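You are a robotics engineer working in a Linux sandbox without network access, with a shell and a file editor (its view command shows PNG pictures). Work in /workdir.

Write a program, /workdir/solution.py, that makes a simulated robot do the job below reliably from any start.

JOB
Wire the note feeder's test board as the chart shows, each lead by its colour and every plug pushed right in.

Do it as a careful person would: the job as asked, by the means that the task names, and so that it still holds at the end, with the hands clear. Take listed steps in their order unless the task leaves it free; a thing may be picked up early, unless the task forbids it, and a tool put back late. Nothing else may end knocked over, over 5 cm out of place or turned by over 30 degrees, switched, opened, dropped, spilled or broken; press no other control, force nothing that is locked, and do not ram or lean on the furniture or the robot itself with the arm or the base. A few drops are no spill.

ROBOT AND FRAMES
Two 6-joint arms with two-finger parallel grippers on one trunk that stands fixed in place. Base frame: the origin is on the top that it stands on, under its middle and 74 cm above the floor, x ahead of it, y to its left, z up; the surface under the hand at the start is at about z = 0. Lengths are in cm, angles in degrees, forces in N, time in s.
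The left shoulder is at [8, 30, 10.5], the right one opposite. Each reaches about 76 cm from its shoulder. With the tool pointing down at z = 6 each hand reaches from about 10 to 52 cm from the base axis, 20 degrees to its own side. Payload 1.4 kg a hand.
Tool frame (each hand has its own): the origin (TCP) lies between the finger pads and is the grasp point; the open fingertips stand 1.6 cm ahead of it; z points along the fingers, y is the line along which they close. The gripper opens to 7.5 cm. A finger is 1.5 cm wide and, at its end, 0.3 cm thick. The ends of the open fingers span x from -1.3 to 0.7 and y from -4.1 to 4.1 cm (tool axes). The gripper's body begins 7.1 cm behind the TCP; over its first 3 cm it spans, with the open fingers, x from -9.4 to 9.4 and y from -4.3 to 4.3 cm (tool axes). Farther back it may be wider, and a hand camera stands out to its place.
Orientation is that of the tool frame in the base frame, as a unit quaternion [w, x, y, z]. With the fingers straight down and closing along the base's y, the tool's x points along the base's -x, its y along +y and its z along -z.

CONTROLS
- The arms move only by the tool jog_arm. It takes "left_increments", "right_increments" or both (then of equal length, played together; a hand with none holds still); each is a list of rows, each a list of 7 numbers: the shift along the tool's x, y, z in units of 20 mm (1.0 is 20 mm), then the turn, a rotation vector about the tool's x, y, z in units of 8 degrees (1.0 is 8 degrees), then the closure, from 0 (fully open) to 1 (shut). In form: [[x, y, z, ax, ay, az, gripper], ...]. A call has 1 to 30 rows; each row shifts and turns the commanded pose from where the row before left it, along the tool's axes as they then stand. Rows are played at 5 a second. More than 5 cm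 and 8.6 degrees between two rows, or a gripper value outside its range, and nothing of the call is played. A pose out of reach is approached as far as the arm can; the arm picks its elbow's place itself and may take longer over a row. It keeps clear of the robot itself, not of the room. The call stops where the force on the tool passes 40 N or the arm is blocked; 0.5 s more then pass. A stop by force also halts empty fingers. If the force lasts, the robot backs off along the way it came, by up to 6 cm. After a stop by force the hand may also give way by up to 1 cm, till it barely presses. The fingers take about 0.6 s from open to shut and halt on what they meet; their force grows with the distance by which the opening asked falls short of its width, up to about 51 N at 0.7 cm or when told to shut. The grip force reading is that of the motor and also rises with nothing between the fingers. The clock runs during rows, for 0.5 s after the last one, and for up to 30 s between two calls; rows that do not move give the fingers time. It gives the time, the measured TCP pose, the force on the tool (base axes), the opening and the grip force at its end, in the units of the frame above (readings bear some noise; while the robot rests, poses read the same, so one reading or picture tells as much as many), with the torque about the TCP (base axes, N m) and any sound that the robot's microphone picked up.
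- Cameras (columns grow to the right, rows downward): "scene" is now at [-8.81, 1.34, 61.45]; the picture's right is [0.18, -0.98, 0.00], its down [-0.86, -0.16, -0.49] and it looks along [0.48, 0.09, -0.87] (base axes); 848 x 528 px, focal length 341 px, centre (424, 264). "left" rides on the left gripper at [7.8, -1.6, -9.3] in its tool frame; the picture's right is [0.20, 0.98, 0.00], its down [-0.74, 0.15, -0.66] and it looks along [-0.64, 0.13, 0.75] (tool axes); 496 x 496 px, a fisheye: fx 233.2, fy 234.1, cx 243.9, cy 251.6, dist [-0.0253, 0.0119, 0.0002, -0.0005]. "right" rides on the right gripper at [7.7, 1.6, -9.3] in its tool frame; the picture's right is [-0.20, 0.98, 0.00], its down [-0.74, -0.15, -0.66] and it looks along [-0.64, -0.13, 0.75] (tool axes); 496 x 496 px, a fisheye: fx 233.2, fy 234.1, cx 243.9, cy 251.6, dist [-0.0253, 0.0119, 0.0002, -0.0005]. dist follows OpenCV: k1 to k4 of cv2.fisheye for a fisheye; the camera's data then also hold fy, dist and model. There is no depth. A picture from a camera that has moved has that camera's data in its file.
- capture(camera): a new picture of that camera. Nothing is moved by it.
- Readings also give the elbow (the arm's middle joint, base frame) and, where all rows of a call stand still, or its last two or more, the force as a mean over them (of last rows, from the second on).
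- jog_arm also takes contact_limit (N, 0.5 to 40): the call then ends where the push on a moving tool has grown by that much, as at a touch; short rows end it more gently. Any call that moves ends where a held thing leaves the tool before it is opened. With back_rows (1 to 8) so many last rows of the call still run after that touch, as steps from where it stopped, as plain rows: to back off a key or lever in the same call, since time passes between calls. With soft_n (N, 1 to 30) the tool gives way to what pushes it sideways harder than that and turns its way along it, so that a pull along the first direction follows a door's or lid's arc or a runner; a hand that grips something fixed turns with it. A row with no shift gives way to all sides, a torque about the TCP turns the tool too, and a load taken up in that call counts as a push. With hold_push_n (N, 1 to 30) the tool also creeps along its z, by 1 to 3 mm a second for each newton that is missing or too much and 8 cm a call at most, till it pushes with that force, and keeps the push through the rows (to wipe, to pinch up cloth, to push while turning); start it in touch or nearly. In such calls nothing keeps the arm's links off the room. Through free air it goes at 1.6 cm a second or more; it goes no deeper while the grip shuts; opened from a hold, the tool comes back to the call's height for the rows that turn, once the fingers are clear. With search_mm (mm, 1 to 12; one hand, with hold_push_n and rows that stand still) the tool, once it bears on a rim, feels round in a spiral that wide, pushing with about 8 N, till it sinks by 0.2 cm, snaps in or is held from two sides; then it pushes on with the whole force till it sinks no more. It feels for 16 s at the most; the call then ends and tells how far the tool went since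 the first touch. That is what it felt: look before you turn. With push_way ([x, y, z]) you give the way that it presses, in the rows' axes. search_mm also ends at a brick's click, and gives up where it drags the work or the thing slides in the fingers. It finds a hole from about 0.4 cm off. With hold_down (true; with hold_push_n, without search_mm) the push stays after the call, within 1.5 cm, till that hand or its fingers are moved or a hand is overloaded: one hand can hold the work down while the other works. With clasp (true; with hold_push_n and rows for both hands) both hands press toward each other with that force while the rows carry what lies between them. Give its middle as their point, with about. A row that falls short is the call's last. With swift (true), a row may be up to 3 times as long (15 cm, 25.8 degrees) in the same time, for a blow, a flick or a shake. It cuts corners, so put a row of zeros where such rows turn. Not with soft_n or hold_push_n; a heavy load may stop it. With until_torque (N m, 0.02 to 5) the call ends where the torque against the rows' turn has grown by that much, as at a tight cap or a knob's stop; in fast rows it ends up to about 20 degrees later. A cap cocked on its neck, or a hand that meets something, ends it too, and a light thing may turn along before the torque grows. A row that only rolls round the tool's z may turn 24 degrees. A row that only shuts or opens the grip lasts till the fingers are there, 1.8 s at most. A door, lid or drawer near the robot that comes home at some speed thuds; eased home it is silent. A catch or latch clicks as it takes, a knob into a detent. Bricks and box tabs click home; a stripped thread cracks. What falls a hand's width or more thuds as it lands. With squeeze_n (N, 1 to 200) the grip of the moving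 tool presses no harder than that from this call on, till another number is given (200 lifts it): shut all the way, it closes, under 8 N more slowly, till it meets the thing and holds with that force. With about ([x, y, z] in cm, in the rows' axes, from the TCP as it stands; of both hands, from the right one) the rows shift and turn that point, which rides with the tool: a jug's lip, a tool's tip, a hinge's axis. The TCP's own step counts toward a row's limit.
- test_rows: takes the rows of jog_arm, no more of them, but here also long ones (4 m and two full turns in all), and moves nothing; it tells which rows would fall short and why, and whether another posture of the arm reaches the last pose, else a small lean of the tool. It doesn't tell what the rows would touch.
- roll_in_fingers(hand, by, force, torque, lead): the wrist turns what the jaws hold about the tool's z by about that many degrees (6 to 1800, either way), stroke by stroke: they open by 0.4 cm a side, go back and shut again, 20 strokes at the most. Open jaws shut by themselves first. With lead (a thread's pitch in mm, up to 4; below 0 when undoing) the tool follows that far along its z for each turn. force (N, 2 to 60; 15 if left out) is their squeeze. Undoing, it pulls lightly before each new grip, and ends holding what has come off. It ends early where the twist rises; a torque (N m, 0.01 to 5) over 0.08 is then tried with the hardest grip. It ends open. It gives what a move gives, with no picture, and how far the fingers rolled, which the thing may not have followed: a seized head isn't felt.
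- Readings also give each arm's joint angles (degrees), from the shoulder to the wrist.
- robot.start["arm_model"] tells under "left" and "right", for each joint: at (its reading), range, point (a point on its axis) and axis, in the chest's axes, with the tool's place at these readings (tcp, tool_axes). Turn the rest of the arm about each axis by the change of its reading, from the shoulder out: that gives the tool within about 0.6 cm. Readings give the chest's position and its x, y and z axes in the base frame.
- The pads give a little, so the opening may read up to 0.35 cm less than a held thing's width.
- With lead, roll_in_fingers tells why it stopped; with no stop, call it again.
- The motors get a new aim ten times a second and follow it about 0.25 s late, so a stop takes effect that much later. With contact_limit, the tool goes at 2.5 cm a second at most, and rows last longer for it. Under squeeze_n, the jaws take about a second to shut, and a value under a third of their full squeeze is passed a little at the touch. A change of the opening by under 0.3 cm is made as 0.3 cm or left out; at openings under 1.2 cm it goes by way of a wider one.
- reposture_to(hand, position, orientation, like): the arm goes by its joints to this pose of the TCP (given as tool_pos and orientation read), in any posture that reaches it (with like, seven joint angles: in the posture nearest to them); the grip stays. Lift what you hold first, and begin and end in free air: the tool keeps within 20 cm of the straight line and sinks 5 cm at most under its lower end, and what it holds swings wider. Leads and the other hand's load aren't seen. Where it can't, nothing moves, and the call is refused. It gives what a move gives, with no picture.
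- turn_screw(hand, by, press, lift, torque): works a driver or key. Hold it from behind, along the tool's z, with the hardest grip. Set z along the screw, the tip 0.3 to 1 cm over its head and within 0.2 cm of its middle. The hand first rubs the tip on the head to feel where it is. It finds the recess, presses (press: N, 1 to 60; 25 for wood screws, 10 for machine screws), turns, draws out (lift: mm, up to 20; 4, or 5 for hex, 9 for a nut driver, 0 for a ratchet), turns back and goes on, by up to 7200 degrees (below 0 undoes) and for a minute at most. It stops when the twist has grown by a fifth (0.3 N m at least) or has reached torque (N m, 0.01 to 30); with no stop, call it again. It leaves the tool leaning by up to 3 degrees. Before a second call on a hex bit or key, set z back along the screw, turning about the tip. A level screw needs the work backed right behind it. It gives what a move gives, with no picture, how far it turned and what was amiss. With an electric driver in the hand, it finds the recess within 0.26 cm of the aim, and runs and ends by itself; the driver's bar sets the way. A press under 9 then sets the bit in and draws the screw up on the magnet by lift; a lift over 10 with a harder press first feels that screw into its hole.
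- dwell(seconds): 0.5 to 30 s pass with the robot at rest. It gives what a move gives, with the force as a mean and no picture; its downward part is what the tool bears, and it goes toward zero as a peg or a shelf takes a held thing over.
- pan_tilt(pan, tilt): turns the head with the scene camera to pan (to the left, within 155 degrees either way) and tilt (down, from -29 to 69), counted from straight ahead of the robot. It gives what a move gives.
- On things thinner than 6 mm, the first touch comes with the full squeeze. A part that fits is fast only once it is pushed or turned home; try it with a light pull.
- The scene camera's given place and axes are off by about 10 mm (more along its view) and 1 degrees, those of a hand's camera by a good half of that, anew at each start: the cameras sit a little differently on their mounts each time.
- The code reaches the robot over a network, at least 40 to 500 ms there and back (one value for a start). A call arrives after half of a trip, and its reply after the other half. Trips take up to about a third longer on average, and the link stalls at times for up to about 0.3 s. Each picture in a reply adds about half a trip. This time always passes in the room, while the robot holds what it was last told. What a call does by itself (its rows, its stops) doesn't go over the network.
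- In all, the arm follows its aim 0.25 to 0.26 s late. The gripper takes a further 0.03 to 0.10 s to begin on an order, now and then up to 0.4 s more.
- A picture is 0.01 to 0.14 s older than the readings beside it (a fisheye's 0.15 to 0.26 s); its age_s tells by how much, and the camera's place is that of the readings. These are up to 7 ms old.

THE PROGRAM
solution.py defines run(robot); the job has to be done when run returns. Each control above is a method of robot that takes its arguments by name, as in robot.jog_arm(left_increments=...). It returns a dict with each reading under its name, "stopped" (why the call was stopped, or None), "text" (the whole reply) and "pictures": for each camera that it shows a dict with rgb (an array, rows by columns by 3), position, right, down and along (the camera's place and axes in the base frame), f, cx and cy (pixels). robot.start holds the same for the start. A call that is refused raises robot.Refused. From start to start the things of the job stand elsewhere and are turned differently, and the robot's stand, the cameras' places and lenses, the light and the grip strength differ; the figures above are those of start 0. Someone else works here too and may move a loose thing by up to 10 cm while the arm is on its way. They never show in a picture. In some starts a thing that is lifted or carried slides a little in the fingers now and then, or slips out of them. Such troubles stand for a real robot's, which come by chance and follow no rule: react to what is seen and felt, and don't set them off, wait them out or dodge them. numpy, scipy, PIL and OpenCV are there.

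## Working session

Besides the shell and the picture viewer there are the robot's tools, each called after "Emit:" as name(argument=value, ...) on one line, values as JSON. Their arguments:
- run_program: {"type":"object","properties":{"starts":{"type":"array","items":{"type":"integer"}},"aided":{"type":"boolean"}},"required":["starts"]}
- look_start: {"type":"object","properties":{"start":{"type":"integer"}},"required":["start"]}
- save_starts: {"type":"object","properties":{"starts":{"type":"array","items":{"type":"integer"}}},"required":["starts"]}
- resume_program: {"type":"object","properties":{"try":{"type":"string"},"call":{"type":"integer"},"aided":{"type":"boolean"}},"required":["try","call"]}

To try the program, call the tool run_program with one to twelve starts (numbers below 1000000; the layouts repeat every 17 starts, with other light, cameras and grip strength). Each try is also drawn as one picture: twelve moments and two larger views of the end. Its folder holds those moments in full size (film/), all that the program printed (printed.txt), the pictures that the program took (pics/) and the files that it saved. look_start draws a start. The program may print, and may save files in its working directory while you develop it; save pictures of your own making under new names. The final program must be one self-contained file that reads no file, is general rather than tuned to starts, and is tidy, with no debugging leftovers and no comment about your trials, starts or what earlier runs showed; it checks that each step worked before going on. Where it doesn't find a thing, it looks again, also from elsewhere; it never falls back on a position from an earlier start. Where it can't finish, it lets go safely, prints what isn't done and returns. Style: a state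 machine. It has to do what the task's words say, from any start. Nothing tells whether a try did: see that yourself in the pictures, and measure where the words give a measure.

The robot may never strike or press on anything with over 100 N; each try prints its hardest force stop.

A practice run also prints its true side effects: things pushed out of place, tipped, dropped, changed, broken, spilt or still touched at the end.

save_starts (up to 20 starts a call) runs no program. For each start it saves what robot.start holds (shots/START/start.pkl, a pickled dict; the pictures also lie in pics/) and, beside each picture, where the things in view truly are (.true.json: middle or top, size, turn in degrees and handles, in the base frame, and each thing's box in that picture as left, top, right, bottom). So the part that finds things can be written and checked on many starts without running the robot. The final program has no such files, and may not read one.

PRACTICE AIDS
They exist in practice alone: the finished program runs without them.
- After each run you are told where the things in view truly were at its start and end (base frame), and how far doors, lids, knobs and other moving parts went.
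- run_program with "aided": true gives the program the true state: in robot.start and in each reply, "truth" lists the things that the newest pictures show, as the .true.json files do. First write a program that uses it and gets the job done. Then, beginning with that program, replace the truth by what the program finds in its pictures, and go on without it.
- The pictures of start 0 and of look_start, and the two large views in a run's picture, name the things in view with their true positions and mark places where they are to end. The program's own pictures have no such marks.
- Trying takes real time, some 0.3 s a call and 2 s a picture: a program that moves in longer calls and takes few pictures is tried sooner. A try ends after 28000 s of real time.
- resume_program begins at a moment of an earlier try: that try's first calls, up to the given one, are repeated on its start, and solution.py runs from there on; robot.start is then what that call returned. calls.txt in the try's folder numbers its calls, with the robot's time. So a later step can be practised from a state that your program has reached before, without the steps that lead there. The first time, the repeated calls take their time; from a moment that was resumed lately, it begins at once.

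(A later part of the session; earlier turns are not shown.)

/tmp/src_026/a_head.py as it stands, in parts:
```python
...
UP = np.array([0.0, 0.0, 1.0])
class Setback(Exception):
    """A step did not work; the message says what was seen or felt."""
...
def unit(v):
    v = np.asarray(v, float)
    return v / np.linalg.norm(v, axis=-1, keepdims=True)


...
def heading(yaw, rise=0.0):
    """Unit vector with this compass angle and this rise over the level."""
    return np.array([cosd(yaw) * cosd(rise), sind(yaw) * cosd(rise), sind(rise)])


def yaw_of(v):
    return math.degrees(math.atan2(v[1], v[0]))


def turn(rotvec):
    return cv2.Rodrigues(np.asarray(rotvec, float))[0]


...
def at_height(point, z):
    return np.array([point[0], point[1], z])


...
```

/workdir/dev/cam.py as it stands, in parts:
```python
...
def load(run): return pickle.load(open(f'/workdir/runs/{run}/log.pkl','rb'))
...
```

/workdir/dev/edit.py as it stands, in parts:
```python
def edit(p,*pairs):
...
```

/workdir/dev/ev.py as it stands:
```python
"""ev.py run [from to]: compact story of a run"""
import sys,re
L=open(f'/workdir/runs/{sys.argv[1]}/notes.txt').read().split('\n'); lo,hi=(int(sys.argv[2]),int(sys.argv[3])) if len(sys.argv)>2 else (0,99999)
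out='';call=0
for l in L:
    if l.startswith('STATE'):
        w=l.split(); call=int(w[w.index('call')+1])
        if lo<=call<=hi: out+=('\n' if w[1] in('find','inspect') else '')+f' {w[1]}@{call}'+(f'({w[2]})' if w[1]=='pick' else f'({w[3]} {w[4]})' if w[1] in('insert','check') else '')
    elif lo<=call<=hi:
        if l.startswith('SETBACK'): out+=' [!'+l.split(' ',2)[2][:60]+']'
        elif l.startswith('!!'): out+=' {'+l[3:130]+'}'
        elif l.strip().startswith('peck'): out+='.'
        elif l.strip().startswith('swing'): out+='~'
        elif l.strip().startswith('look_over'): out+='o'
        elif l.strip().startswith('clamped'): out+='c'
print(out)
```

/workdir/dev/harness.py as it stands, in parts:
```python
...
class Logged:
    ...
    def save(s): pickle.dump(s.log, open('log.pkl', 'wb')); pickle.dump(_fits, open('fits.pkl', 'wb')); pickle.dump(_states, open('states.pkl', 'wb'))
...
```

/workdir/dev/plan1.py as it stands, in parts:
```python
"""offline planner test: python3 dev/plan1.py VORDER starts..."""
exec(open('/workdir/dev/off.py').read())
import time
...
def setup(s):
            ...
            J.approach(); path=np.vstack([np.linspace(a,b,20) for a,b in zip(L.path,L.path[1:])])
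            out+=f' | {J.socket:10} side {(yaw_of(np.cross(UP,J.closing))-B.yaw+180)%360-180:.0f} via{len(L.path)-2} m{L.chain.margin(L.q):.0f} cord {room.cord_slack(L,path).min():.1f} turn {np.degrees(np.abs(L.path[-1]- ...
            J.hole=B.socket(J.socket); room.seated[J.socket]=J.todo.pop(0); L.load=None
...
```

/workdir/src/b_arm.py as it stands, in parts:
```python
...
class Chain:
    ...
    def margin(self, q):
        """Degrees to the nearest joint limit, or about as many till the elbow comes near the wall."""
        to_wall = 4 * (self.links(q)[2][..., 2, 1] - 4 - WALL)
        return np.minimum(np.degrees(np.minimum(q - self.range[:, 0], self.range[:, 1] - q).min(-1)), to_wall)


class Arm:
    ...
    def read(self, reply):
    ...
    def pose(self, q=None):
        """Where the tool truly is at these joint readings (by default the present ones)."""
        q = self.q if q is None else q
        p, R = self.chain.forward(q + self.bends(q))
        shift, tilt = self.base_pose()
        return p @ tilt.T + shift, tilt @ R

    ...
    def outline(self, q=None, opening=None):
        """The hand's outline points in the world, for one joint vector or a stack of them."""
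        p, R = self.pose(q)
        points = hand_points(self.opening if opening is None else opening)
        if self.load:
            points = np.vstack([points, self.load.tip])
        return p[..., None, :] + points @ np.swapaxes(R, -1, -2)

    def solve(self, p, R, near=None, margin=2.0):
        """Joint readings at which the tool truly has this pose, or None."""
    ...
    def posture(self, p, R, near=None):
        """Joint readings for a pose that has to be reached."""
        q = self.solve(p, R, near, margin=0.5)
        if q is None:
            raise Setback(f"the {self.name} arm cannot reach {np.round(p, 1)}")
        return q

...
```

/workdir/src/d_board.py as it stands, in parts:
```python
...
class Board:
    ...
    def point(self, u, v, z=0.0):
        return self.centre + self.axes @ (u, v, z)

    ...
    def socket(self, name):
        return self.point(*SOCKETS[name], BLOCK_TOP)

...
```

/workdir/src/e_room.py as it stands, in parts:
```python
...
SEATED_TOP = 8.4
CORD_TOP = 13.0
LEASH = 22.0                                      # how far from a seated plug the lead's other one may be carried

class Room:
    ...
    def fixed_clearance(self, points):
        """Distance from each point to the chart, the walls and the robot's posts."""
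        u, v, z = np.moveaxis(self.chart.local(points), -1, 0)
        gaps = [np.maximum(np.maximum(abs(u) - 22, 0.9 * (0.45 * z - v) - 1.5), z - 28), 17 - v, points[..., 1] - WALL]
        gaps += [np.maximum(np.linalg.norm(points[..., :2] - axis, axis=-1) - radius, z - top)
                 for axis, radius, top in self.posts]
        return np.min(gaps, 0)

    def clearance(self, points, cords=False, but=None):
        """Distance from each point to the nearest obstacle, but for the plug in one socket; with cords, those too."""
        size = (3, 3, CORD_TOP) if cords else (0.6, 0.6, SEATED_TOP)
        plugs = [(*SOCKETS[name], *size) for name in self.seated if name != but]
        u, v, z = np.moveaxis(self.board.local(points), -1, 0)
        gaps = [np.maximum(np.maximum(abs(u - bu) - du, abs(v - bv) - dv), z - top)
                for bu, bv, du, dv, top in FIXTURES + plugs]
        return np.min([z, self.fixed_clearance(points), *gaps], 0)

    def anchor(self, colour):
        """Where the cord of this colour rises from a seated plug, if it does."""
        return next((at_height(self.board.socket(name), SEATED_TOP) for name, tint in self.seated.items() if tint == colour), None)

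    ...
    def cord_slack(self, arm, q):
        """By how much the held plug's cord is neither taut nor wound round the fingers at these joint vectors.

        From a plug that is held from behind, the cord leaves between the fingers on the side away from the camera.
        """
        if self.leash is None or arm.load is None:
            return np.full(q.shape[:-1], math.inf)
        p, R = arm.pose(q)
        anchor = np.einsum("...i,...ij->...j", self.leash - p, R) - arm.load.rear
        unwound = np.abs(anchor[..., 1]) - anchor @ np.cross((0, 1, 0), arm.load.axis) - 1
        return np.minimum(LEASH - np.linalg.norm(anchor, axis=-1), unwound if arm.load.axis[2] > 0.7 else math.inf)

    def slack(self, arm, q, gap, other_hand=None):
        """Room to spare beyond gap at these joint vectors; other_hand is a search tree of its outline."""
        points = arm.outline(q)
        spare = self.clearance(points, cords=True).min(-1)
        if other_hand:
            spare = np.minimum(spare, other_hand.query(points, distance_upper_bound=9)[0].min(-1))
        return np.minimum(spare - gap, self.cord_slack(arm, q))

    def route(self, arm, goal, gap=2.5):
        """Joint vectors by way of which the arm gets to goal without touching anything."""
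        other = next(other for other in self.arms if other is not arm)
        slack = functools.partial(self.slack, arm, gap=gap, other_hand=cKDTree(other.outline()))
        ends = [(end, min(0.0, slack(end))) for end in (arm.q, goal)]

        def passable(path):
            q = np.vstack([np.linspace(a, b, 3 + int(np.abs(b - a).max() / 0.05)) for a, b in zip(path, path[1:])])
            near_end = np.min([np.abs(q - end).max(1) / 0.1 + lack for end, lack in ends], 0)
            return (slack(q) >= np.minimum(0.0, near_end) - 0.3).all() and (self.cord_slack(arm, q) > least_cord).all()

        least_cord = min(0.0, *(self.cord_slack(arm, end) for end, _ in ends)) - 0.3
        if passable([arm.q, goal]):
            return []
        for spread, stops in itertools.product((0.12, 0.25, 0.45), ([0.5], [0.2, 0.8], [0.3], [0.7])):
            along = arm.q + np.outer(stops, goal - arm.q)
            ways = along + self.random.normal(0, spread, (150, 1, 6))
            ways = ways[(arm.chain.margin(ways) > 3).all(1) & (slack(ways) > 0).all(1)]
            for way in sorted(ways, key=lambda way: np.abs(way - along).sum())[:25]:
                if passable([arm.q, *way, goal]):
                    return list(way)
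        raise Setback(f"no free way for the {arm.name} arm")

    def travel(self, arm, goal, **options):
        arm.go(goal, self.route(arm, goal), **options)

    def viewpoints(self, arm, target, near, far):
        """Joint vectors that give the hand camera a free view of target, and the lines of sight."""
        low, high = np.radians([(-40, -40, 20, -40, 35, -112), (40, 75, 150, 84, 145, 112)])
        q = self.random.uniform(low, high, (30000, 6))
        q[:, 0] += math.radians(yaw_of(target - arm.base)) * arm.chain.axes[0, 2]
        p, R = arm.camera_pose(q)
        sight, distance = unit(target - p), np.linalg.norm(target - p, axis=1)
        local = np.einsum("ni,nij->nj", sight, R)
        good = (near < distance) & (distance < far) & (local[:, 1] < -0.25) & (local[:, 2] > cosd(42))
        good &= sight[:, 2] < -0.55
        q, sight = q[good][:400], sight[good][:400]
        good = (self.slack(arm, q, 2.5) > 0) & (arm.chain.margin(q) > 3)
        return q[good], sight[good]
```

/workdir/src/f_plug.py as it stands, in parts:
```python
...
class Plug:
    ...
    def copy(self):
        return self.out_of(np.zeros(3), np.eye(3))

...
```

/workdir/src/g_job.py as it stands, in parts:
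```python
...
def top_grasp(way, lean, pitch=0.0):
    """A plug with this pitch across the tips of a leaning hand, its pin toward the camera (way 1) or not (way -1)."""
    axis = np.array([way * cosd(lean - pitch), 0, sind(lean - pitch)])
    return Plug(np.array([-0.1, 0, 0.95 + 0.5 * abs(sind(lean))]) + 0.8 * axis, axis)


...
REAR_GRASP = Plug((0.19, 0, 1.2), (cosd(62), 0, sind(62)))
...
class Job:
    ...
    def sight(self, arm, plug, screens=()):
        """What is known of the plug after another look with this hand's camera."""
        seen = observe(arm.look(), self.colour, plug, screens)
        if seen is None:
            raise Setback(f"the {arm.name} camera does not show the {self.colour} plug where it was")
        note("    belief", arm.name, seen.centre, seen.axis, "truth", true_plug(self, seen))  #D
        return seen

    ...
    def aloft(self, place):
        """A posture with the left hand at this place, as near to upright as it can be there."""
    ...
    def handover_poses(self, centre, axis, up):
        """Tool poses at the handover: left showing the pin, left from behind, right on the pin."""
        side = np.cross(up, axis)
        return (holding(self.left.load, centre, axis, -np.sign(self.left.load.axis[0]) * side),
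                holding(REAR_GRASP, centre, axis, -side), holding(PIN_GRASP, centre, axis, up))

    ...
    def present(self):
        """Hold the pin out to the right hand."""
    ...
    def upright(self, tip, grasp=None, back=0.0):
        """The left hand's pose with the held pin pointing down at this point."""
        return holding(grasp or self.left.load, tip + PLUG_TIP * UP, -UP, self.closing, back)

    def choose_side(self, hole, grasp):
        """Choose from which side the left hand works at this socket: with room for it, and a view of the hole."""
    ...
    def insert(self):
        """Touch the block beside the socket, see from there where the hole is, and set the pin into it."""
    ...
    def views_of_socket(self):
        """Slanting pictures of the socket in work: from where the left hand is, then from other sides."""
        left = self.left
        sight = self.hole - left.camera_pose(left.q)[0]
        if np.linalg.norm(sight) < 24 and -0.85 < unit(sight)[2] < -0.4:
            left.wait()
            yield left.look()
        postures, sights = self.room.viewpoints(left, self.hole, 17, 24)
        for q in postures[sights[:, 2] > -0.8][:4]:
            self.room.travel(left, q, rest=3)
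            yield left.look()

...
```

```bash
cd /workdir && cat > /tmp/e.py <<'EOF'
import sys; sys.path.insert(0,'/workdir/dev')
from edit import edit
edit('e_room.py',(('        def passable(path):','    def travel('),'''        least_cord = min(0.0, *(self.cord_slack(arm, end) for end, _ in ends)) - 0.3

        def passable(a, b):
            q = np.linspace(a, b, 3 + int(np.abs(b - a).max() / 0.05))
            near_end = np.min([np.abs(q - end).max(1) / 0.1 + lack for end, lack in ends], 0)
            return (self.cord_slack(arm, q) > least_cord).all() and (slack(q) >= np.minimum(0.0, near_end) - 0.3).all()

        if passable(arm.q, goal):
            return []
        trees = [[[arm.q]], [[goal]]]             # the ways known from either end
        for spread in np.linspace(0.08, 0.45, 12):
            stops = arm.q + self.random.uniform(0, 1, (400, 1)) * (goal - arm.q) + self.random.normal(0, spread, (400, 6))
            for stop in stops[(arm.chain.margin(stops) > 3) & (slack(stops) > 0)][:60]:
                ways = [min(tree, key=lambda way: math.dist(way[-1], stop) + 0.15 * len(way)) for tree in trees]
                joined = [passable(way[-1], stop) for way in ways]
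                if all(joined):
                    path = [*ways[0], stop, *ways[1][::-1]]
                    for i in range(len(path) - 2, 0, -1):
                        if passable(path[i - 1], path[i + 1]):
                            del path[i]
                    return path[1:-1]
                for tree, way in itertools.compress(zip(trees, ways), joined):
                    tree.append([*way, stop])
        raise Setback(f"no free way for the {arm.name} arm")

'''),
('''    def viewpoints(self, arm, target, near, far):
        """Joint vectors that give the hand camera a free view of target, and the lines of sight."""''',
'''    def viewpoints(self, arm, target, near, far, steepest=1.0):
        """Joint vectors that give the hand camera a free view of target, and the lines of sight."""'''),
('(30000, 6))','(50000, 6))'),
('good &= sight[:, 2] < -0.55','good &= (-steepest < sight[:, 2]) & (sight[:, 2] < -0.55)'))
edit('g_job.py',('''        postures, sights = self.room.viewpoints(left, self.hole, 17, 24)
        for q in postures[sights[:, 2] > -0.8][:4]:''','''        for q in self.room.viewpoints(left, self.hole, 17, 26, steepest=0.82)[0][:4]:'''))
EOF
python3 /tmp/e.py; cat dev/edit.py | head -20; sed -i 's/P,S=room.viewpoints(L,J.hole,17,24); out+=f. views {(S\[:,2\]>-0.8).sum()}./P,S=room.viewpoints(L,J.hole,17,26,0.82); out+=f" views {len(P)}"/; s/turn {np.degrees(np.abs(L.path\[-1\]-L.path\[0\])).round()}/len {np.abs(np.diff(L.path,axis=0)).max(1).sum()\/np.abs(L.path[-1]-L.path[0]).max():.1f} z{L.pose(path)[0][:,2].max():.0f}/' dev/plan1.py; (python3 dev/plan1.py 1 0 2 5 8 > /tmp/a.txt &  python3 dev/plan1.py -1 0 2 5 8 > /tmp/b.txt; wait); cut -c1-170 /tmp/a.txt; grep -A0 'red\|blue\|start' /tmp/b.txt | grep -v '^--' | cut -c1-170
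```

```text
def edit(p,*pairs):
    p='/workdir/src/'+p; s=open(p).read()
    for a,b in pairs:
        if isinstance(a,tuple):
            i=s.index(a[0]); j=s.index(a[1],i); s=s[:i]+b+s[j:]
        else:
            assert s.count(a)==1,(p,a,s.count(a)); s=s.replace(a,b)
    open(p,'w').write(s)
start 0 [24.2 28.9] -91.0
  red    st [28.  6. 20.] x30 yaw-103 m 45 15 17 r0 r0 slack inf | BATTERY +  side 1 via0 m19 cord inf len 1.0 z12 views 15 0.5s
  yellow st [26.  6. 21.] x30 yaw-107 m 42 25 14 r0 r0 slack inf | BUTTON IN  side -179 via0 m13 cord inf len 1.0 z12 views 8 0.4s
  yellow st [18.  3. 19.] x27 yaw-101 m 37 22 21 r0 r0 slack 6.5 !! no free way for the left arm 1.4s
  black  st [26.  5. 19.] x29 yaw-102 m 42 16 18 r0 r0 slack inf | MOTOR -    side -169 via1 m21 cord inf len 1.2 z15 views 14 0.5s
  black  st [18.  6. 21.] x30 yaw-102 m 47 20 25 r0 r0 slack 6.5 | BATTERY -  side -149 via3 m13 cord 1.4 len 1.1 z22 views 4 1.5s
  blue   st [27.  5. 20.] x29 yaw-101 m 44 13 17 r0 r0 slack inf | MOTOR +    side -149 via0 m33 cord inf len 1.0 z13 views 15 0.4s
  red    st [ 5.  8. 21.] x32 yaw-62 m 37 24 21 r2 r1 slack 3.0 | SWITCH IN  side -119 via2 m14 cord -0.2 len 1.1 z22 views 7 3.3s
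  blue   st [22.  6. 20.] x30 yaw-105 m 41 23 22 r0 r0 slack 6.8 | BUTTON OUT side -69 via2 m17 cord 5.3 len 1.1 z21 views 10 0.6s
start 2 [30.6 32.2] -97.0
  red    st [27.  4. 20.] x32 yaw-104 m 55 26 20 r0 r0 slack inf | BATTERY +  side 7 via0 m21 cord inf len 1.0 z13 views 56 0.4s
  yellow st [26.  5. 20.] x33 yaw-98 m 47 20 20 r0 r0 slack inf | BUTTON IN  side -153 via0 m20 cord inf len 1.0 z12 views 9 0.4s
  yellow st [20.  5. 20.] x33 yaw-91 m 39 26 24 r0 r0 slack 4.4 !! no free way for the left arm 1.6s
  black  st [26. -0. 20.] x27 yaw-101 m 40 25 18 r0 r0 slack inf | MOTOR -    side -163 via1 m19 cord inf len 1.0 z16 views 19 0.5s
  black  st [19.  3. 21.] x31 yaw-85 m 35 21 26 r0 r0 slack 5.6 | BATTERY -  side -143 via3 m15 cord -0.2 len 1.0 z22 views 25 0.8s
  blue   st [26.  2. 20.] x30 yaw-99 m 48 21 22 r0 r0 slack inf | MOTOR +    side -153 via0 m28 cord inf len 1.0 z13 views 18 0.4s
  red    !! no station 5.0s
  blue   st [24.  2. 22.] x29 yaw-99 m 35 25 26 r0 r0 slack 5.2 | BUTTON OUT side -63 via1 m27 cord 5.2 len 1.0 z22 views 9 0.9s
start 5 [24.9 32.5] -94.0
  red    st [27.  3. 20.] x26 yaw-100 m 40 19 16 r0 r0 slack inf | BATTERY +  side 14 via0 m18 cord inf len 1.0 z13 views 21 0.5s
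  yellow st [25.  7. 20.] x30 yaw-105 m 47 24 23 r0 r0 slack inf | BUTTON IN  side -176 via0 m6 cord inf len 1.0 z12 views 8 0.4s
  yellow st [19.  4. 19.] x28 yaw-93 m 33 22 22 r0 r0 slack 5.7 !! no free way for the left arm 1.2s
  black  st [28.  5. 20.] x28 yaw-105 m 41 22 14 r0 r0 slack inf | MOTOR -    side -166 via1 m16 cord inf len 1.1 z19 views 12 0.5s
  black  st [21.  6. 19.] x30 yaw-104 m 46 17 21 r0 r0 slack 5.8 !! no free way for the left arm 1.6s
  blue   st [25.  5. 20.] x28 yaw-99 m 43 24 23 r0 r0 slack inf | MOTOR +    side -156 via0 m26 cord inf len 1.0 z12 views 13 0.4s
  red    st [ 4. 10. 21.] x35 yaw-72 m 39 14 32 r1 r1 slack 2.7 | SWITCH IN  side -86 via2 m27 cord -0.1 len 1.4 z21 views 6 3.7s
  blue   st [20. 10. 19.] x34 yaw-94 m 46 24 21 r0 r0 slack 7.6 | BUTTON OUT side -56 via2 m14 cord 2.7 len 1.1 z21 views 5 0.8s
start 8 [33.  29.2] -96.0
  red    st [27.  4. 20.] x34 yaw-104 m 58 22 19 r0 r0 slack inf | BATTERY +  side 6 via0 m17 cord inf len 1.0 z13 views 49 0.5s
  yellow st [24.  3. 20.] x34 yaw-101 m 50 25 21 r0 r0 slack inf | BUTTON IN  side -164 via0 m21 cord inf len 1.0 z13 views 15 0.4s
  yellow st [22.  2. 19.] x33 yaw-104 m 50 23 21 r0 r0 slack 4.7 !! no free way for the left arm 1.6s
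  black  st [26. -0. 20.] x30 yaw-101 m 44 19 21 r0 r0 slack inf | MOTOR -    side -164 via1 m22 cord inf len 1.2 z16 views 23 0.5s
  black  st [19.  3. 21.] x34 yaw-86 m 39 16 24 r0 r0 slack 5.6 | BATTERY -  side -144 via3 m18 cord 0.7 len 1.1 z22 views 27 1.1s
  blue   st [27.  1. 20.] x31 yaw-104 m 48 21 21 r0 r0 slack inf | MOTOR +    side -154 via0 m31 cord inf len 1.0 z12 views 23 0.4s
  red    st [ 1.  6. 23.] x39 yaw-69 m 18 23 30 r1 r1 slack 4.0 | SWITCH IN  side -94 via2 m35 cord -0.1 len 1.1 z24 views 21 4.5s
  blue   st [21.  5. 22.] x36 yaw-97 m 47 26 26 r0 r0 slack 6.8 | BUTTON OUT side -94 via1 m37 cord 5.4 len 1.0 z22 views 24 0.8s
start 0 [24.2 28.9] -91.0
  red    st [28.  6. 20.] x30 yaw-103 m 45 15 17 r0 r0 slack inf | SWITCH IN  side 1 via0 m16 cord inf len 1.0 z13 views 9 0.6s
  blue   st [27.  6. 19.] x30 yaw-105 m 48 19 17 r0 r0 slack inf | BUTTON OUT side -79 via0 m21 cord inf len 1.0 z13 views 1 0.4s
  red    st [ 1.  7. 23.] x31 yaw-53 m 21 22 17 r3 r2 slack 2.6 | BATTERY +  side 21 via2 m9 cord 2.6 len 1.1 z23 views 13 2.5s
  blue   st [22.  8. 19.] x32 yaw-102 m 51 25 19 r0 r0 slack 3.9 | MOTOR +    side -29 via1 m7 cord 1.3 len 1.0 z19 views 10 0.9s
start 2 [30.6 32.2] -97.0
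  red    st [27.  4. 20.] x32 yaw-104 m 55 26 20 r0 r0 slack inf | SWITCH IN  side 17 via0 m18 cord inf len 1.0 z13 views 26 0.5s
  blue   st [26.  2. 20.] x30 yaw-99 m 48 21 22 r0 r0 slack inf | BUTTON OUT side -153 via0 m25 cord inf len 1.0 z12 views 6 0.5s
  red    st [ 5. -0. 21.] x30 yaw-53 m 25 21 18 r1 r1 slack 2.9 | BATTERY +  side 27 via1 m9 cord 2.9 len 1.0 z24 views 33 1.4s
  blue   st [27.  3. 19.] x31 yaw-102 m 41 24 21 r0 r0 slack 3.6 | MOTOR +    side -33 via1 m19 cord 0.1 len 1.0 z21 views 24 0.6s
start 5 [24.9 32.5] -94.0
  red    st [27.  3. 20.] x26 yaw-100 m 40 19 16 r0 r0 slack inf | SWITCH IN  side 4 via0 m23 cord inf len 1.0 z13 views 12 0.5s
  blue   st [25.  5. 20.] x28 yaw-99 m 43 24 23 r0 r0 slack inf | BUTTON OUT side -56 via0 m14 cord inf len 1.0 z13 views 6 0.4s
  red    st [ 2.  7. 22.] x32 yaw-56 m 40 17 21 r2 r3 slack 2.7 | BATTERY +  side 24 via2 m13 cord 2.7 len 1.1 z22 views 13 2.1s
  blue   st [23.  4. 21.] x27 yaw-98 m 35 25 22 r0 r0 slack 4.4 | MOTOR +    side -36 via2 m15 cord 0.3 len 1.0 z22 views 13 0.6s
start 8 [33.  29.2] -96.0
  red    st [27.  4. 20.] x34 yaw-104 m 58 22 19 r0 r0 slack inf | SWITCH IN  side 6 via0 m19 cord inf len 1.0 z13 views 24 0.4s
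  blue   st [26.  2. 21.] x32 yaw-102 m 44 21 24 r0 r0 slack inf | BUTTON OUT side -154 via0 m30 cord inf len 1.0 z13 views 22 0.4s
  red    !! no station 4.4s
  blue   st [21.  1. 21.] x31 yaw-103 m 43 22 26 r0 r0 slack 6.4 | MOTOR +    side -34 via1 m17 cord 0.6 len 1.1 z22 views 35 0.7s
```

```bash
cd /workdir && cat > dev/plan2.py <<'EOF'
import sys; sys.argv=['x','1']; __name__='x'
exec(open('/workdir/dev/plan1.py').read())
for s in (0,8):
  J=setup(s); room=J.room; B=room.board; L=J.left
  for col,sock,seated in (('yellow','SWITCH OUT',{'BATTERY +':'red','BUTTON IN':'yellow'}),):
    room.seated=seated; J.colour=col; room.leash=room.anchor(col); J.trailing=None; J.socket=sock; hole=B.socket(sock)
    L.load=top_grasp(-1,8); L.q=J.aloft(at_height(room.leash+15*unit(B.point(24,3)-room.leash),14)); J.present(); ps=J.handover_poses(*J.station)
    L.load=REAR_GRASP.copy(); L.q=L.solve(*ps[1]); print(s,col,'station q',np.degrees(L.q).round())
    J.choose_side(hole,L.load); goal=L.posture(*J.upright(hole+4*UP)); print('goal',np.degrees(goal).round(),yaw_of(np.cross(UP,J.closing))-B.yaw)
    for u,v,z in ((7,-3,22),(7,0,22),(7,-6,22),(3,-3,22),(10,-3,22)):
        via=J.aloft(B.point(u,v,z)); print((u,v,z),np.degrees(via).round(), L.pose(via)[1][:,2])
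        for a,b in ((L.q,via),(via,goal)):
            q=np.linspace(a,b,10); print('    cord',room.cord_slack(L,q).round(1),'slack',room.slack(L,q,2.5).round(1))
EOF
python3 dev/plan2.py
```

```text
0 yellow station q [ 10. -24. 145.   9.  30.  94.]
goal [-36. -23. 123.  84.  62. -97.] 211.0
(7, -3, 22) [ 28. -35. 108.  76.  90.   0.] [ 0.44 -0.24 -0.87]
    cord [ 5.1  4.9  5.   5.4  6.   6.8  6.9  3.7  0.5 -1.9] slack [-0.4  0.3  1.2  2.1  2.6  2.6  1.6 -0.4 -1.2 -1.9]
    cord [-1.9  2.   5.4  8.3  9.6  9.4  8.9  8.4  7.7  7. ] slack [-1.9  0.2 -0.4 -1.  -1.5  0.4  0.  -1.  -0.9 -1.5]
(7, 0, 22) [ 24. -20.  98.  81.  90.   0.] [ 0.31 -0.14 -0.94]
    cord [ 5.1  4.8  4.8  5.1  5.7  6.5  5.8  2.3 -1.  -1.1] slack [-0.4  0.6  1.5  2.1  2.7  2.4  1.5  1.1 -1.  -1.1]
    cord [-1.1  2.8  6.2  8.8  8.8  8.6  8.3  7.9  7.5  7. ] slack [-1.1  1.5  0.4  0.4 -0.1  1.  -0.3 -1.3 -1.1 -1.5]
(7, -6, 22) [ 34. -39. 109.  80.  90.   0.] [ 0.42 -0.28 -0.87]
    cord [5.1 4.8 4.9 5.3 6.  6.9 7.6 6.7 4.1 2.3] slack [-0.4  0.3  1.3  2.2  2.8  3.   0.4 -1.2 -1.1  0.8]
    cord [2.3 2.2 5.  7.5 9.7 9.8 9.4 8.8 8.  7. ] slack [ 0.8  0.3 -0.2 -0.8 -1.6 -0.5  0.5 -0.5 -0.7 -1.5]
(3, -3, 22) [ 15. -37. 108.  78.  90.   0.] [ 0.48 -0.13 -0.87]
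    cord [ 5.1  5.1  5.4  6.   6.8  7.7  4.5  0.8 -2.5  3. ] slack [-0.4  0.4  1.2  2.3  2.1  1.4  0.9 -1.3 -2.5  0.8]
    cord [3.  6.3 7.9 8.2 8.3 8.2 8.1 7.8 7.4 7. ] slack [ 0.8  0.3 -0.3 -0.9 -1.7 -0.1 -0.4 -0.6 -0.9 -1.5]
(10, -3, 22) [ 36. -23. 100.  82.  90.   0.] [ 0.28 -0.2  -0.94]
    cord [5.1 4.7 4.6 4.8 5.3 6.1 6.9 6.1 3.3 1.2] slack [-0.4  0.2  1.   1.8  2.6  3.   2.6  1.2  0.4  1.2]
    cord [1.2 0.  3.4 6.5 9.1 9.8 9.3 8.6 7.9 7. ] slack [ 1.2  0.   0.4 -0.7 -0.6  1.   0.5 -1.  -1.1 -1.5]
8 yellow station q [  9.  -4. 127.  15.  25.  84.]
goal [-24.  -7. 110.  73.  62. -84.] 216.0
(7, -3, 22) [ 18. -11.  92.  79.  90.   0.] [ 0.33 -0.1  -0.94]
    cord [4.4 4.4 4.7 5.3 6.2 7.1 8.  5.8 2.9 0.5] slack [0.4 0.5 1.3 2.  2.2 2.3 1.2 1.1 1.2 0.5]
    cord [0.5 2.8 5.  7.3 9.4 9.6 9.2 8.6 7.9 7. ] slack [ 0.5  1.6  0.5 -0.1  0.5  1.1  0.2 -0.5 -0.7 -1.6]
(7, 0, 22) [16. -5. 87. 78. 90.  0.] [ 0.33 -0.1  -0.94]
    cord [ 4.4  4.3  4.5  5.   5.7  6.5  7.2  3.6  0.  -1.9] slack [ 0.4  0.5  1.2  2.1  2.8  2.4  1.4  0.9  0.  -1.9]
    cord [-1.9  1.2  4.2  7.   9.2  9.1  8.8  8.3  7.7  7. ] slack [-1.9  1.2  0.5  0.3  0.7  1.2  0.2 -1.  -0.9 -1.6]
(7, -6, 22) [ 19. -17.  96.  80.  90.   0.] [ 0.32 -0.11 -0.94]
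    cord [4.4 4.4 4.8 5.5 6.4 7.4 8.4 8.2 5.8 4.1] slack [0.4 0.6 1.4 1.9 2.3 2.4 1.5 1.2 1.3 2.7]
    cord [4.1 4.2 5.7 7.4 9.1 9.9 9.5 8.9 8.1 7. ] slack [ 2.7  1.6  0.6 -0.5  0.6  0.7  0.7  0.  -0.5 -1.6]
(3, -3, 22) [  8. -12.  93.  79.  90.   0.] [ 0.34 -0.05 -0.94]
    cord [ 4.4  4.7  5.2  6.1  7.1  8.2  6.2  2.6 -0.8  4.7] slack [ 0.4  0.5  1.3  2.   2.   1.2  0.8  0.3 -0.8  2.7]
    cord [4.7 6.8 7.9 8.2 8.4 8.4 8.2 7.9 7.5 7. ] slack [ 2.7  1.6  1.2  1.5  1.6  0.5 -0.  -0.3 -0.9 -1.6]
(10, -3, 22) [ 24. -10.  91.  78.  90.   0.] [ 0.31 -0.14 -0.94]
    cord [4.4 4.2 4.3 4.6 5.3 6.1 6.9 7.5 4.9 2.4] slack [0.4 0.5 1.3 2.  2.7 3.  2.5 1.7 1.2 2.4]
    cord [2.4 0.6 2.  4.7 7.3 9.8 9.8 9.1 8.1 7. ] slack [ 2.4  0.6  0.5 -0.6 -0.  -0.   1.1 -0.6 -0.9 -1.6]
```

```bash
cd /workdir && cat > /tmp/e.py <<'EOF'
import sys; sys.path.insert(0,'/workdir/dev')
from edit import edit
edit('e_room.py',('''        unwound = np.abs(anchor[..., 1]) - anchor @ np.cross((0, 1, 0), arm.load.axis) - 1
''','''        unwound = np.abs(anchor[..., 1]) + anchor @ (0.25 * arm.load.axis - np.cross((0, 1, 0), arm.load.axis)) - 1
'''))
EOF
python3 /tmp/e.py; cat > dev/plan3.py <<'EOF'
import sys; SS=sys.argv[1:]; sys.argv=['x','1']; __name__='x'
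exec(open('/workdir/dev/plan1.py').read())
from collections import Counter
for s in SS:
    J=setup(s); room=J.room; B=room.board; L=J.left
    room.seated={'BATTERY +':'red','BUTTON IN':'yellow','SWITCH OUT':'yellow','BATTERY -':'black','MOTOR -':'black','MOTOR +':'blue'}; J.colour='red'; room.leash=room.anchor('red')
    L.load=top_grasp(-1,8); ok=[]; C=Counter()
    for i in range(2500):
        x=room.random.uniform((0,-4,17,-80,20),(11,14,26,-25,70)); centre=B.point(*x[:3]); axis=heading(yaw_of(centre-L.base)+x[3]); up=turn(axis*math.radians(x[4]))@UP
        if math.dist(centre-2.35*axis,room.leash)>22: C['leash']+=1; continue
        why=None
        for k,(arm,(p,R),back,spare) in enumerate(zip((L,L,J.right),J.handover_poses(centre,axis,up),(5,5,8),(4,10,10))):
            near,far=arm.solve(p,R,margin=-99),arm.solve(p-back*R[:,2],R,margin=-99)
            if near is None or far is None: why=f'{k} ik'
            elif arm.chain.margin(near)<spare or arm.chain.margin(far)<3:
                q=near if arm.chain.margin(near)<spare else far; why=f'{k} joint{np.minimum(q-arm.chain.range[:,0],arm.chain.range[:,1]-q).argmin()+1}'
            elif room.slack(arm,near,2.0)<0: why=f'{k} '+('fixed' if room.fixed_clearance(arm.outline(near)).min()<2 else 'cords' if room.cord_slack(arm,near)>0 else 'leash')
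            if why: break
        C[why]+=1
        if not why: ok.append(x)
    ok=np.array(ok); print(s,B.centre[:2],B.yaw,C.most_common(7)); print('    ',len(ok),ok.mean(0),ok.std(0))
EOF
(python3 dev/plan3.py 0 2 > /tmp/a.txt &  python3 dev/plan3.py 5 8 > /tmp/b.txt; wait); cat /tmp/a.txt /tmp/b.txt
```

```text
0 [24.2 28.9] -91.0 [('0 joint4', 938), ('leash', 735), ('1 joint4', 339), ('1 leash', 172), ('1 cords', 122), ('1 joint6', 57), ('0 fixed', 47)]
     6 [  1.32  11.44  21.85 -63.67  53.4 ] [ 1.28  2.13  1.83  5.87 10.46]
2 [30.6 32.2] -97.0 [('leash', 792), ('0 joint4', 413), ('1 joint4', 363), ('1 leash', 312), ('1 cords', 270), ('1 joint6', 176), ('2 ik', 44)]
     3 [  1.47   8.47  24.23 -68.31  54.17] [ 1.64  2.99  1.05 11.6  16.4 ]
5 [24.9 32.5] -94.0 [('0 joint4', 913), ('leash', 777), ('1 joint4', 333), ('1 leash', 164), ('1 cords', 129), ('1 joint6', 55), ('0 fixed', 44)]
     5 [  2.82   8.65  22.38 -56.11  61.18] [0.63 1.31 1.02 4.23 5.07]
8 [33.  29.2] -96.0 [('leash', 772), ('1 leash', 411), ('1 cords', 337), ('0 joint4', 293), ('1 joint4', 266), ('1 joint6', 246), ('2 cords', 65)]
     11 [  1.71  10.22  22.55 -66.38  55.15] [ 1.46  2.62  1.74  8.79 12.59]
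```

```bash
cd /workdir && sed -e "s/room.seated={'BATTERY +':'red',[^}]*}/room.seated={'BATTERY +':'red'}/; s/(0,-4,17,-80,20),(11,14,26,-25,70)/(0,-4,12,-80,20),(13,14,22,-25,70)/; s/range(2500)/range(1200)/" dev/plan3.py > dev/plan4.py; (python3 dev/plan4.py 0 2 > /tmp/a.txt &  python3 dev/plan4.py 5 8 > /tmp/b.txt; wait); cat /tmp/a.txt /tmp/b.txt; ls runs/026_start8 runs/026_start8/film; python3 -c "
from PIL import Image; import glob
f=sorted(glob.glob('/workdir/runs/026_start8/film/*')); print(Image.open(f[-1]).size)"
```

```text
0 [24.2 28.9] -91.0 [('0 joint4', 334), ('leash', 220), ('1 joint4', 152), ('1 cords', 143), ('0 fixed', 131), ('1 leash', 75), ('1 joint6', 69)]
     4 [  3.98  10.18  19.75 -57.53  46.6 ] [ 2.64  3.12  2.17 13.2  13.01]
2 [30.6 32.2] -97.0 [('leash', 244), ('1 cords', 234), ('1 joint6', 151), ('1 joint4', 139), ('1 leash', 123), ('0 fixed', 98), ('0 joint4', 84)]
     19 [  4.48   2.94  18.77 -53.31  41.8 ] [ 1.79  3.26  2.38  6.69 13.34]
5 [24.9 32.5] -94.0 [('0 joint4', 349), ('leash', 234), ('1 joint4', 149), ('1 cords', 138), ('0 fixed', 115), ('1 leash', 69), ('1 joint6', 68)]
     5 [  5.41   8.01  18.33 -54.29  48.49] [ 1.84  2.89  1.35  9.88 11.64]
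8 [33.  29.2] -96.0 [('1 cords', 289), ('leash', 238), ('1 joint6', 198), ('1 leash', 151), ('1 joint4', 101), (None, 48), ('0 joint4', 45)]
     48 [  4.07   1.51  18.92 -53.86  42.79] [ 1.97  4.03  2.14  8.03 13.87]
runs/026_start8:
calls.txt
film
film.png
fits.pkl
log.pkl
notes.txt
pics
printed.txt
solution.py
states.pkl

runs/026_start8/film:
00_0s.png
01_51s.png
02_118s.png
03_203s.png
04_312s.png
05_483s.png
06_757s.png
07_935s.png
08_1160s.png
09_1429s.png
10_1759s.png
11_2095s.png
(640, 400)
```

```bash
cd /workdir && python3 dev/ev.py 026_start8 | cut -c1-330; python3 -c "
from PIL import Image; import glob
im=Image.open('/workdir/runs/026_start8/film.png'); print(im.size); w,h=im.size; im.crop((0,int(h*0.6),w,h)).save('/tmp/m.png')"
```

```text
 survey@0 calibrate@4 plan@57oo
 find@62o pick@64(red) present@74 clamp@75c regrasp@90 approach@105~ insert@110(SWITCH IN).. seat@115 check@127(SWITCH IN)
 find@129o pick@131(yellow) present@142 clamp@143c regrasp@157 approach@175 insert@176(BUTTON IN).. seat@181 check@191(BUTTON IN) retake@193 seat@203 check@216(BUTTON IN)
 find@218o pick@220(yellow) present@232 clamp@233cc regrasp@251 approach@270 insert@271(SWITCH OUT) [!the board has been moved] recover@273 approach@275 insert@276(SWITCH OUT).. seat@281 check@292(SWITCH OUT)
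 find@294o pick@297(black) present@313 clamp@314 [!the right arm cannot reach [40.7 -5.9 18.8]] recover@316 present@318 clamp@319c regrasp@332 [!the left camera does not show the black plug where it was] recover@336 fetch@341
 find@345oo pick@350(black) present@364 clamp@365 [!the right arm cannot reach [40.5 -6.6 17.3]] recover@367 present@369 clamp@370c regrasp@383 approach@403 insert@404(MOTOR -).. seat@409 check@421(MOTOR -)
 find@423o pick@425(black) present@438 clamp@439c regrasp@451 approach@467 insert@468(BATTERY -).. seat@473 check@484(BATTERY -)
 find@486o pick@488(blue) present@502~ clamp@507c regrasp@518 approach@539 insert@540(BUTTON OUT).. seat@545 check@556(BUTTON OUT)
 find@558o pick@560(red) present@572 clamp@573c regrasp@588 approach@606 insert@607(BATTERY +).. seat@612 check@623(BATTERY +)
 find@625o pick@627(blue) present@637 clamp@638c regrasp@652 approach@670 insert@671(MOTOR +). [!the pin met nothing beside socket MOTOR +] recover@674 approach@677 insert@678(MOTOR +) [!socket MOTOR + is not seen where it was] recover@680 fetch@682
 find@686o pick@688(blue) present@701 clamp@702c regrasp@716 approach@733 insert@734(MOTOR +) [!the board has been moved] recover@736 approach@738 insert@739(MOTOR +).... seat@748 check@760(MOTOR +)
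 find@762
 inspect@762 check@762(SWITCH IN)
 find@764
 inspect@764 check@764(BUTTON IN) retake@766 seat@777 check@791(BUTTON IN)
 find@793
 inspect@793 check@793(SWITCH IN) retake@797 seat@806 check@818(SWITCH IN) retake@820 seat@829 check@842(SWITCH IN)
 find@844
 inspect@844 check@844(SWITCH OUT) retake@846 seat@854 check@867(SWITCH OUT) retake@869 seat@880 check@894(SWITCH OUT)
 find@896
 inspect@896 check@896(MOTOR -)
 find@898
 inspect@898 check@898(BATTERY -) retake@902 seat@910 check@923(BATTERY -) retake@925 seat@936 check@950(BATTERY -)
 find@952
 inspect@952 check@952(MOTOR -)
 find@954
 inspect@954 check@954(BUTTON OUT)
 find@956
 inspect@956 check@956(BATTERY +) retake@958 seat@970 check@983(BATTERY +) retake@985 seat@993 check@1007(BATTERY +)
 find@1009
 inspect@1009 check@1009(MOTOR -)
 find@1011
 inspect@1011 check@1011(BUTTON OUT)
 find@1013
 inspect@1013 check@1013(MOTOR +)
 find@1015
 inspect@1015 check@1015(BUTTON IN)
 find@1017
 inspect@1017 check@1017(SWITCH IN)
 find@1019
 inspect@1019 check@1019(SWITCH OUT)
 find@1021
 inspect@1021 check@1021(BATTERY -)
 find@1023
 inspect@1023
(1280, 1000)
```

View /tmp/m.png

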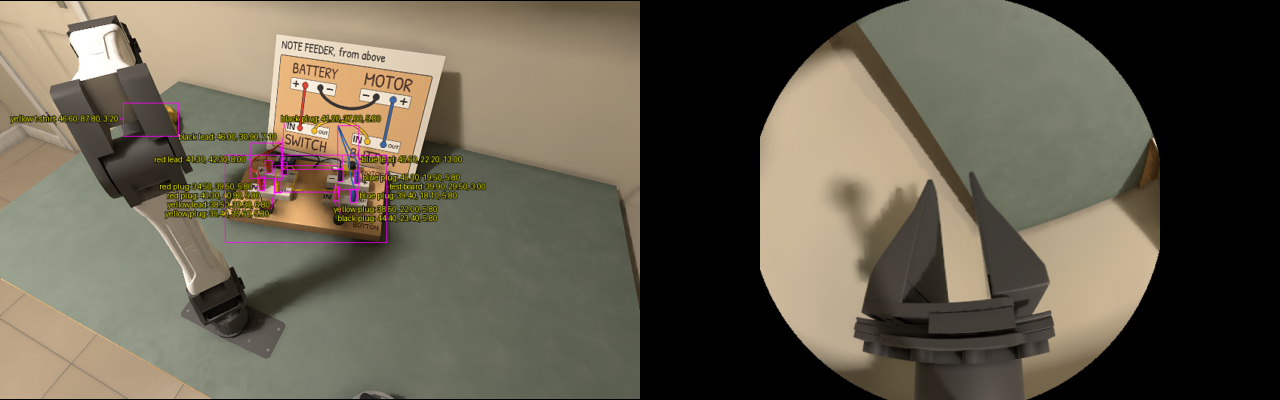

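```bash
cd /workdir && grep -n 'check [0-9]' runs/026_start8/notes.txt | awk '{print $3}' | tr '\n' ' '; python3 dev/pv.py 026_start8 294 486 625 898 956 1015 -m left -c 3 -s 0.9 2>&1 | tail -3
```

```text
129 193 218 294 423 486 558 625 762 764 766 793 795 797 820 844 846 869 896 898 900 902 925 952 954 956 958 985 1009 1011 1013 1015 1017 1019 1021 1023 usage: pv.py [-h] [-c C] [-s S] [-k K] [-g G] [-m M] run calls
pv.py: error: unrecognized arguments: 486 625 898 956 1015
```

View /tmp/m.png

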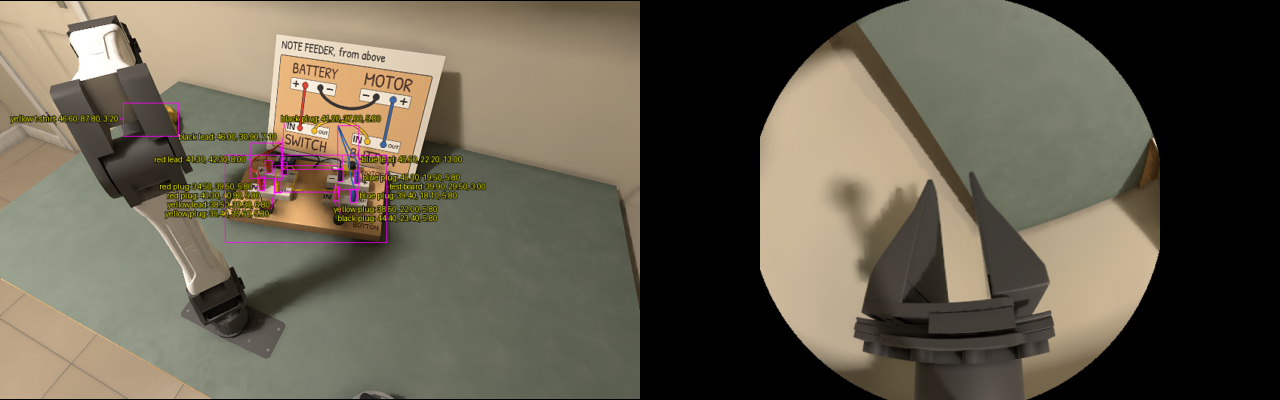

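```bash
cd /workdir && python3 dev/pv.py 026_start8 294,486,625,900,956,1015 -m left -c 3 -s 0.9 2>&1 | tail -3
```

```text
[294, 486, 625, 900, 956, 1015]
```

View /tmp/m.png

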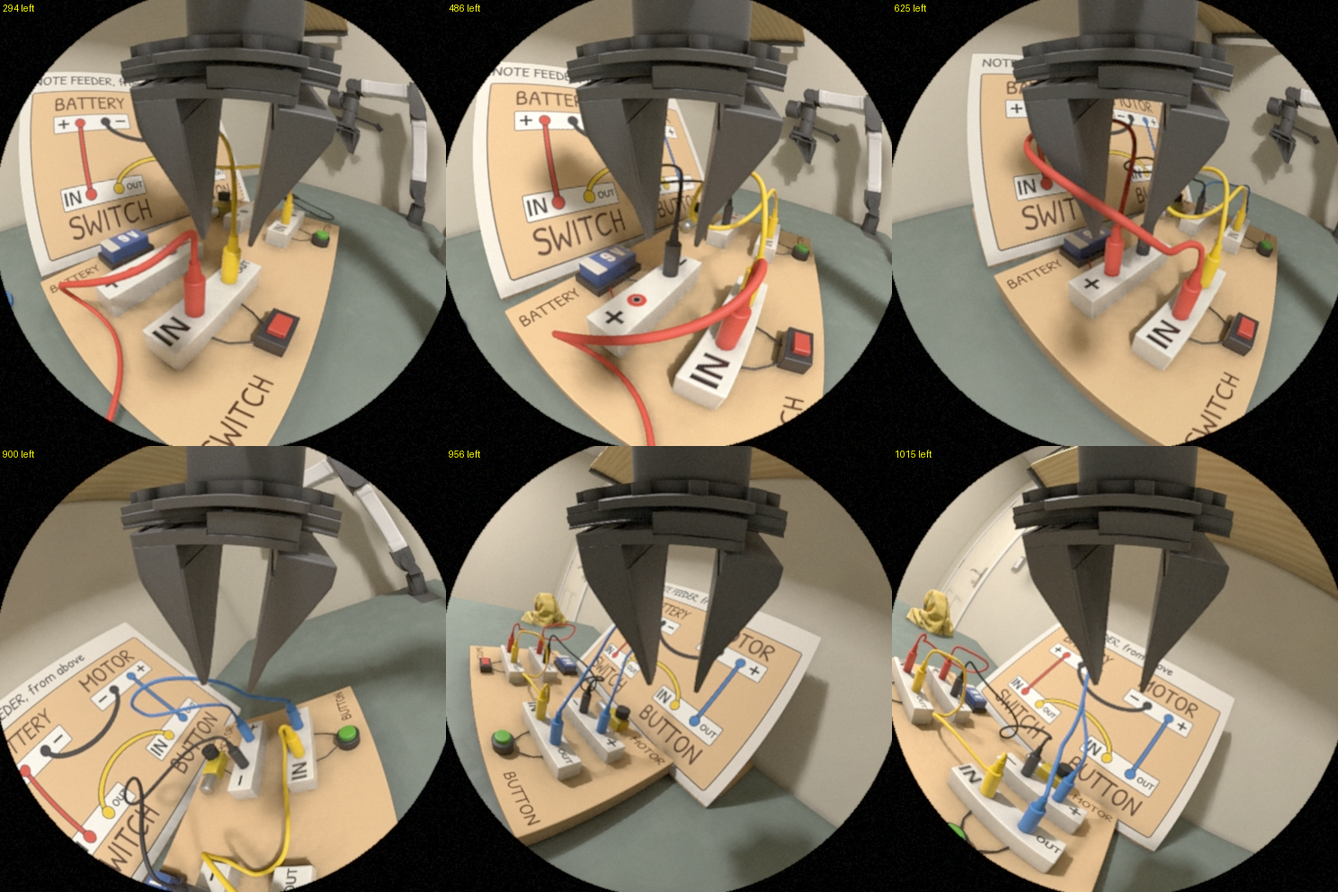

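```bash
cd /workdir && cat > /tmp/e.py <<'EOF'
import sys; sys.path.insert(0,'/workdir/dev')
from edit import edit
edit('e_room.py',('''        return np.minimum(LEASH - np.linalg.norm(anchor, axis=-1), unwound if arm.load.axis[2] > 0.7 else math.inf)
''','''        span = np.linalg.norm(anchor + 2 * R[..., 2, :] + 3 * arm.load.axis, axis=-1)
        return np.minimum(LEASH - span, unwound if arm.load.axis[2] > 0.7 else math.inf)
'''),('LEASH = 22.0                                      # how far from a seated plug the lead\'s other one may be carried',
'LEASH = 21.0                                      # how far a cord may span between the bends at its two plugs'),
('CORD_TOP = 13.0','CORD_TOP = 12.0'),('(3, 3, CORD_TOP)','(2, 2, CORD_TOP)'))
EOF
python3 /tmp/e.py; sed -i "s/room.leash)>22/room.leash)>25.5/; s/(0,-4,17,-80,20),(11,14,26,-25,70)/(0,-4,16,-80,25),(13,14,25,-30,75)/; s/range(2500)/range(1500)/" dev/plan3.py; (python3 dev/plan3.py 0 2 > /tmp/a.txt &  python3 dev/plan3.py 5 8 > /tmp/b.txt; wait); cat /tmp/a.txt /tmp/b.txt
```

```text
0 [24.2 28.9] -91.0 [('0 joint4', 622), ('1 joint4', 269), ('1 leash', 231), ('leash', 86), ('0 fixed', 57), ('0 leash', 55), ('1 joint6', 53)]
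     4 [  1.17  10.29  20.03 -63.43  64.97] [1.42 2.36 2.03 6.01 6.35]
2 [30.6 32.2] -97.0 [('1 leash', 439), ('1 joint4', 254), ('0 joint4', 249), ('1 joint6', 113), ('1 cords', 97), ('leash', 93), ('0 leash', 78)]
     5 [  1.23   9.86  20.3  -71.9   61.06] [ 0.74  2.4   1.33  5.1  12.1 ]
5 [24.9 32.5] -94.0 [('0 joint4', 665), ('1 joint4', 256), ('1 leash', 224), ('leash', 88), ('0 fixed', 57), ('1 joint6', 46), ('0 leash', 45)]
     1 [  1.94   8.34  20.56 -57.46  68.2 ] [0. 0. 0. 0. 0.]
8 [33.  29.2] -96.0 [('1 leash', 578), ('1 joint4', 189), ('1 joint6', 155), ('0 joint4', 129), ('1 cords', 128), ('leash', 89), ('0 leash', 85)]
     6 [  0.87  10.11  20.93 -68.49  61.37] [ 0.65  1.98  1.23  6.95 10.64]
```

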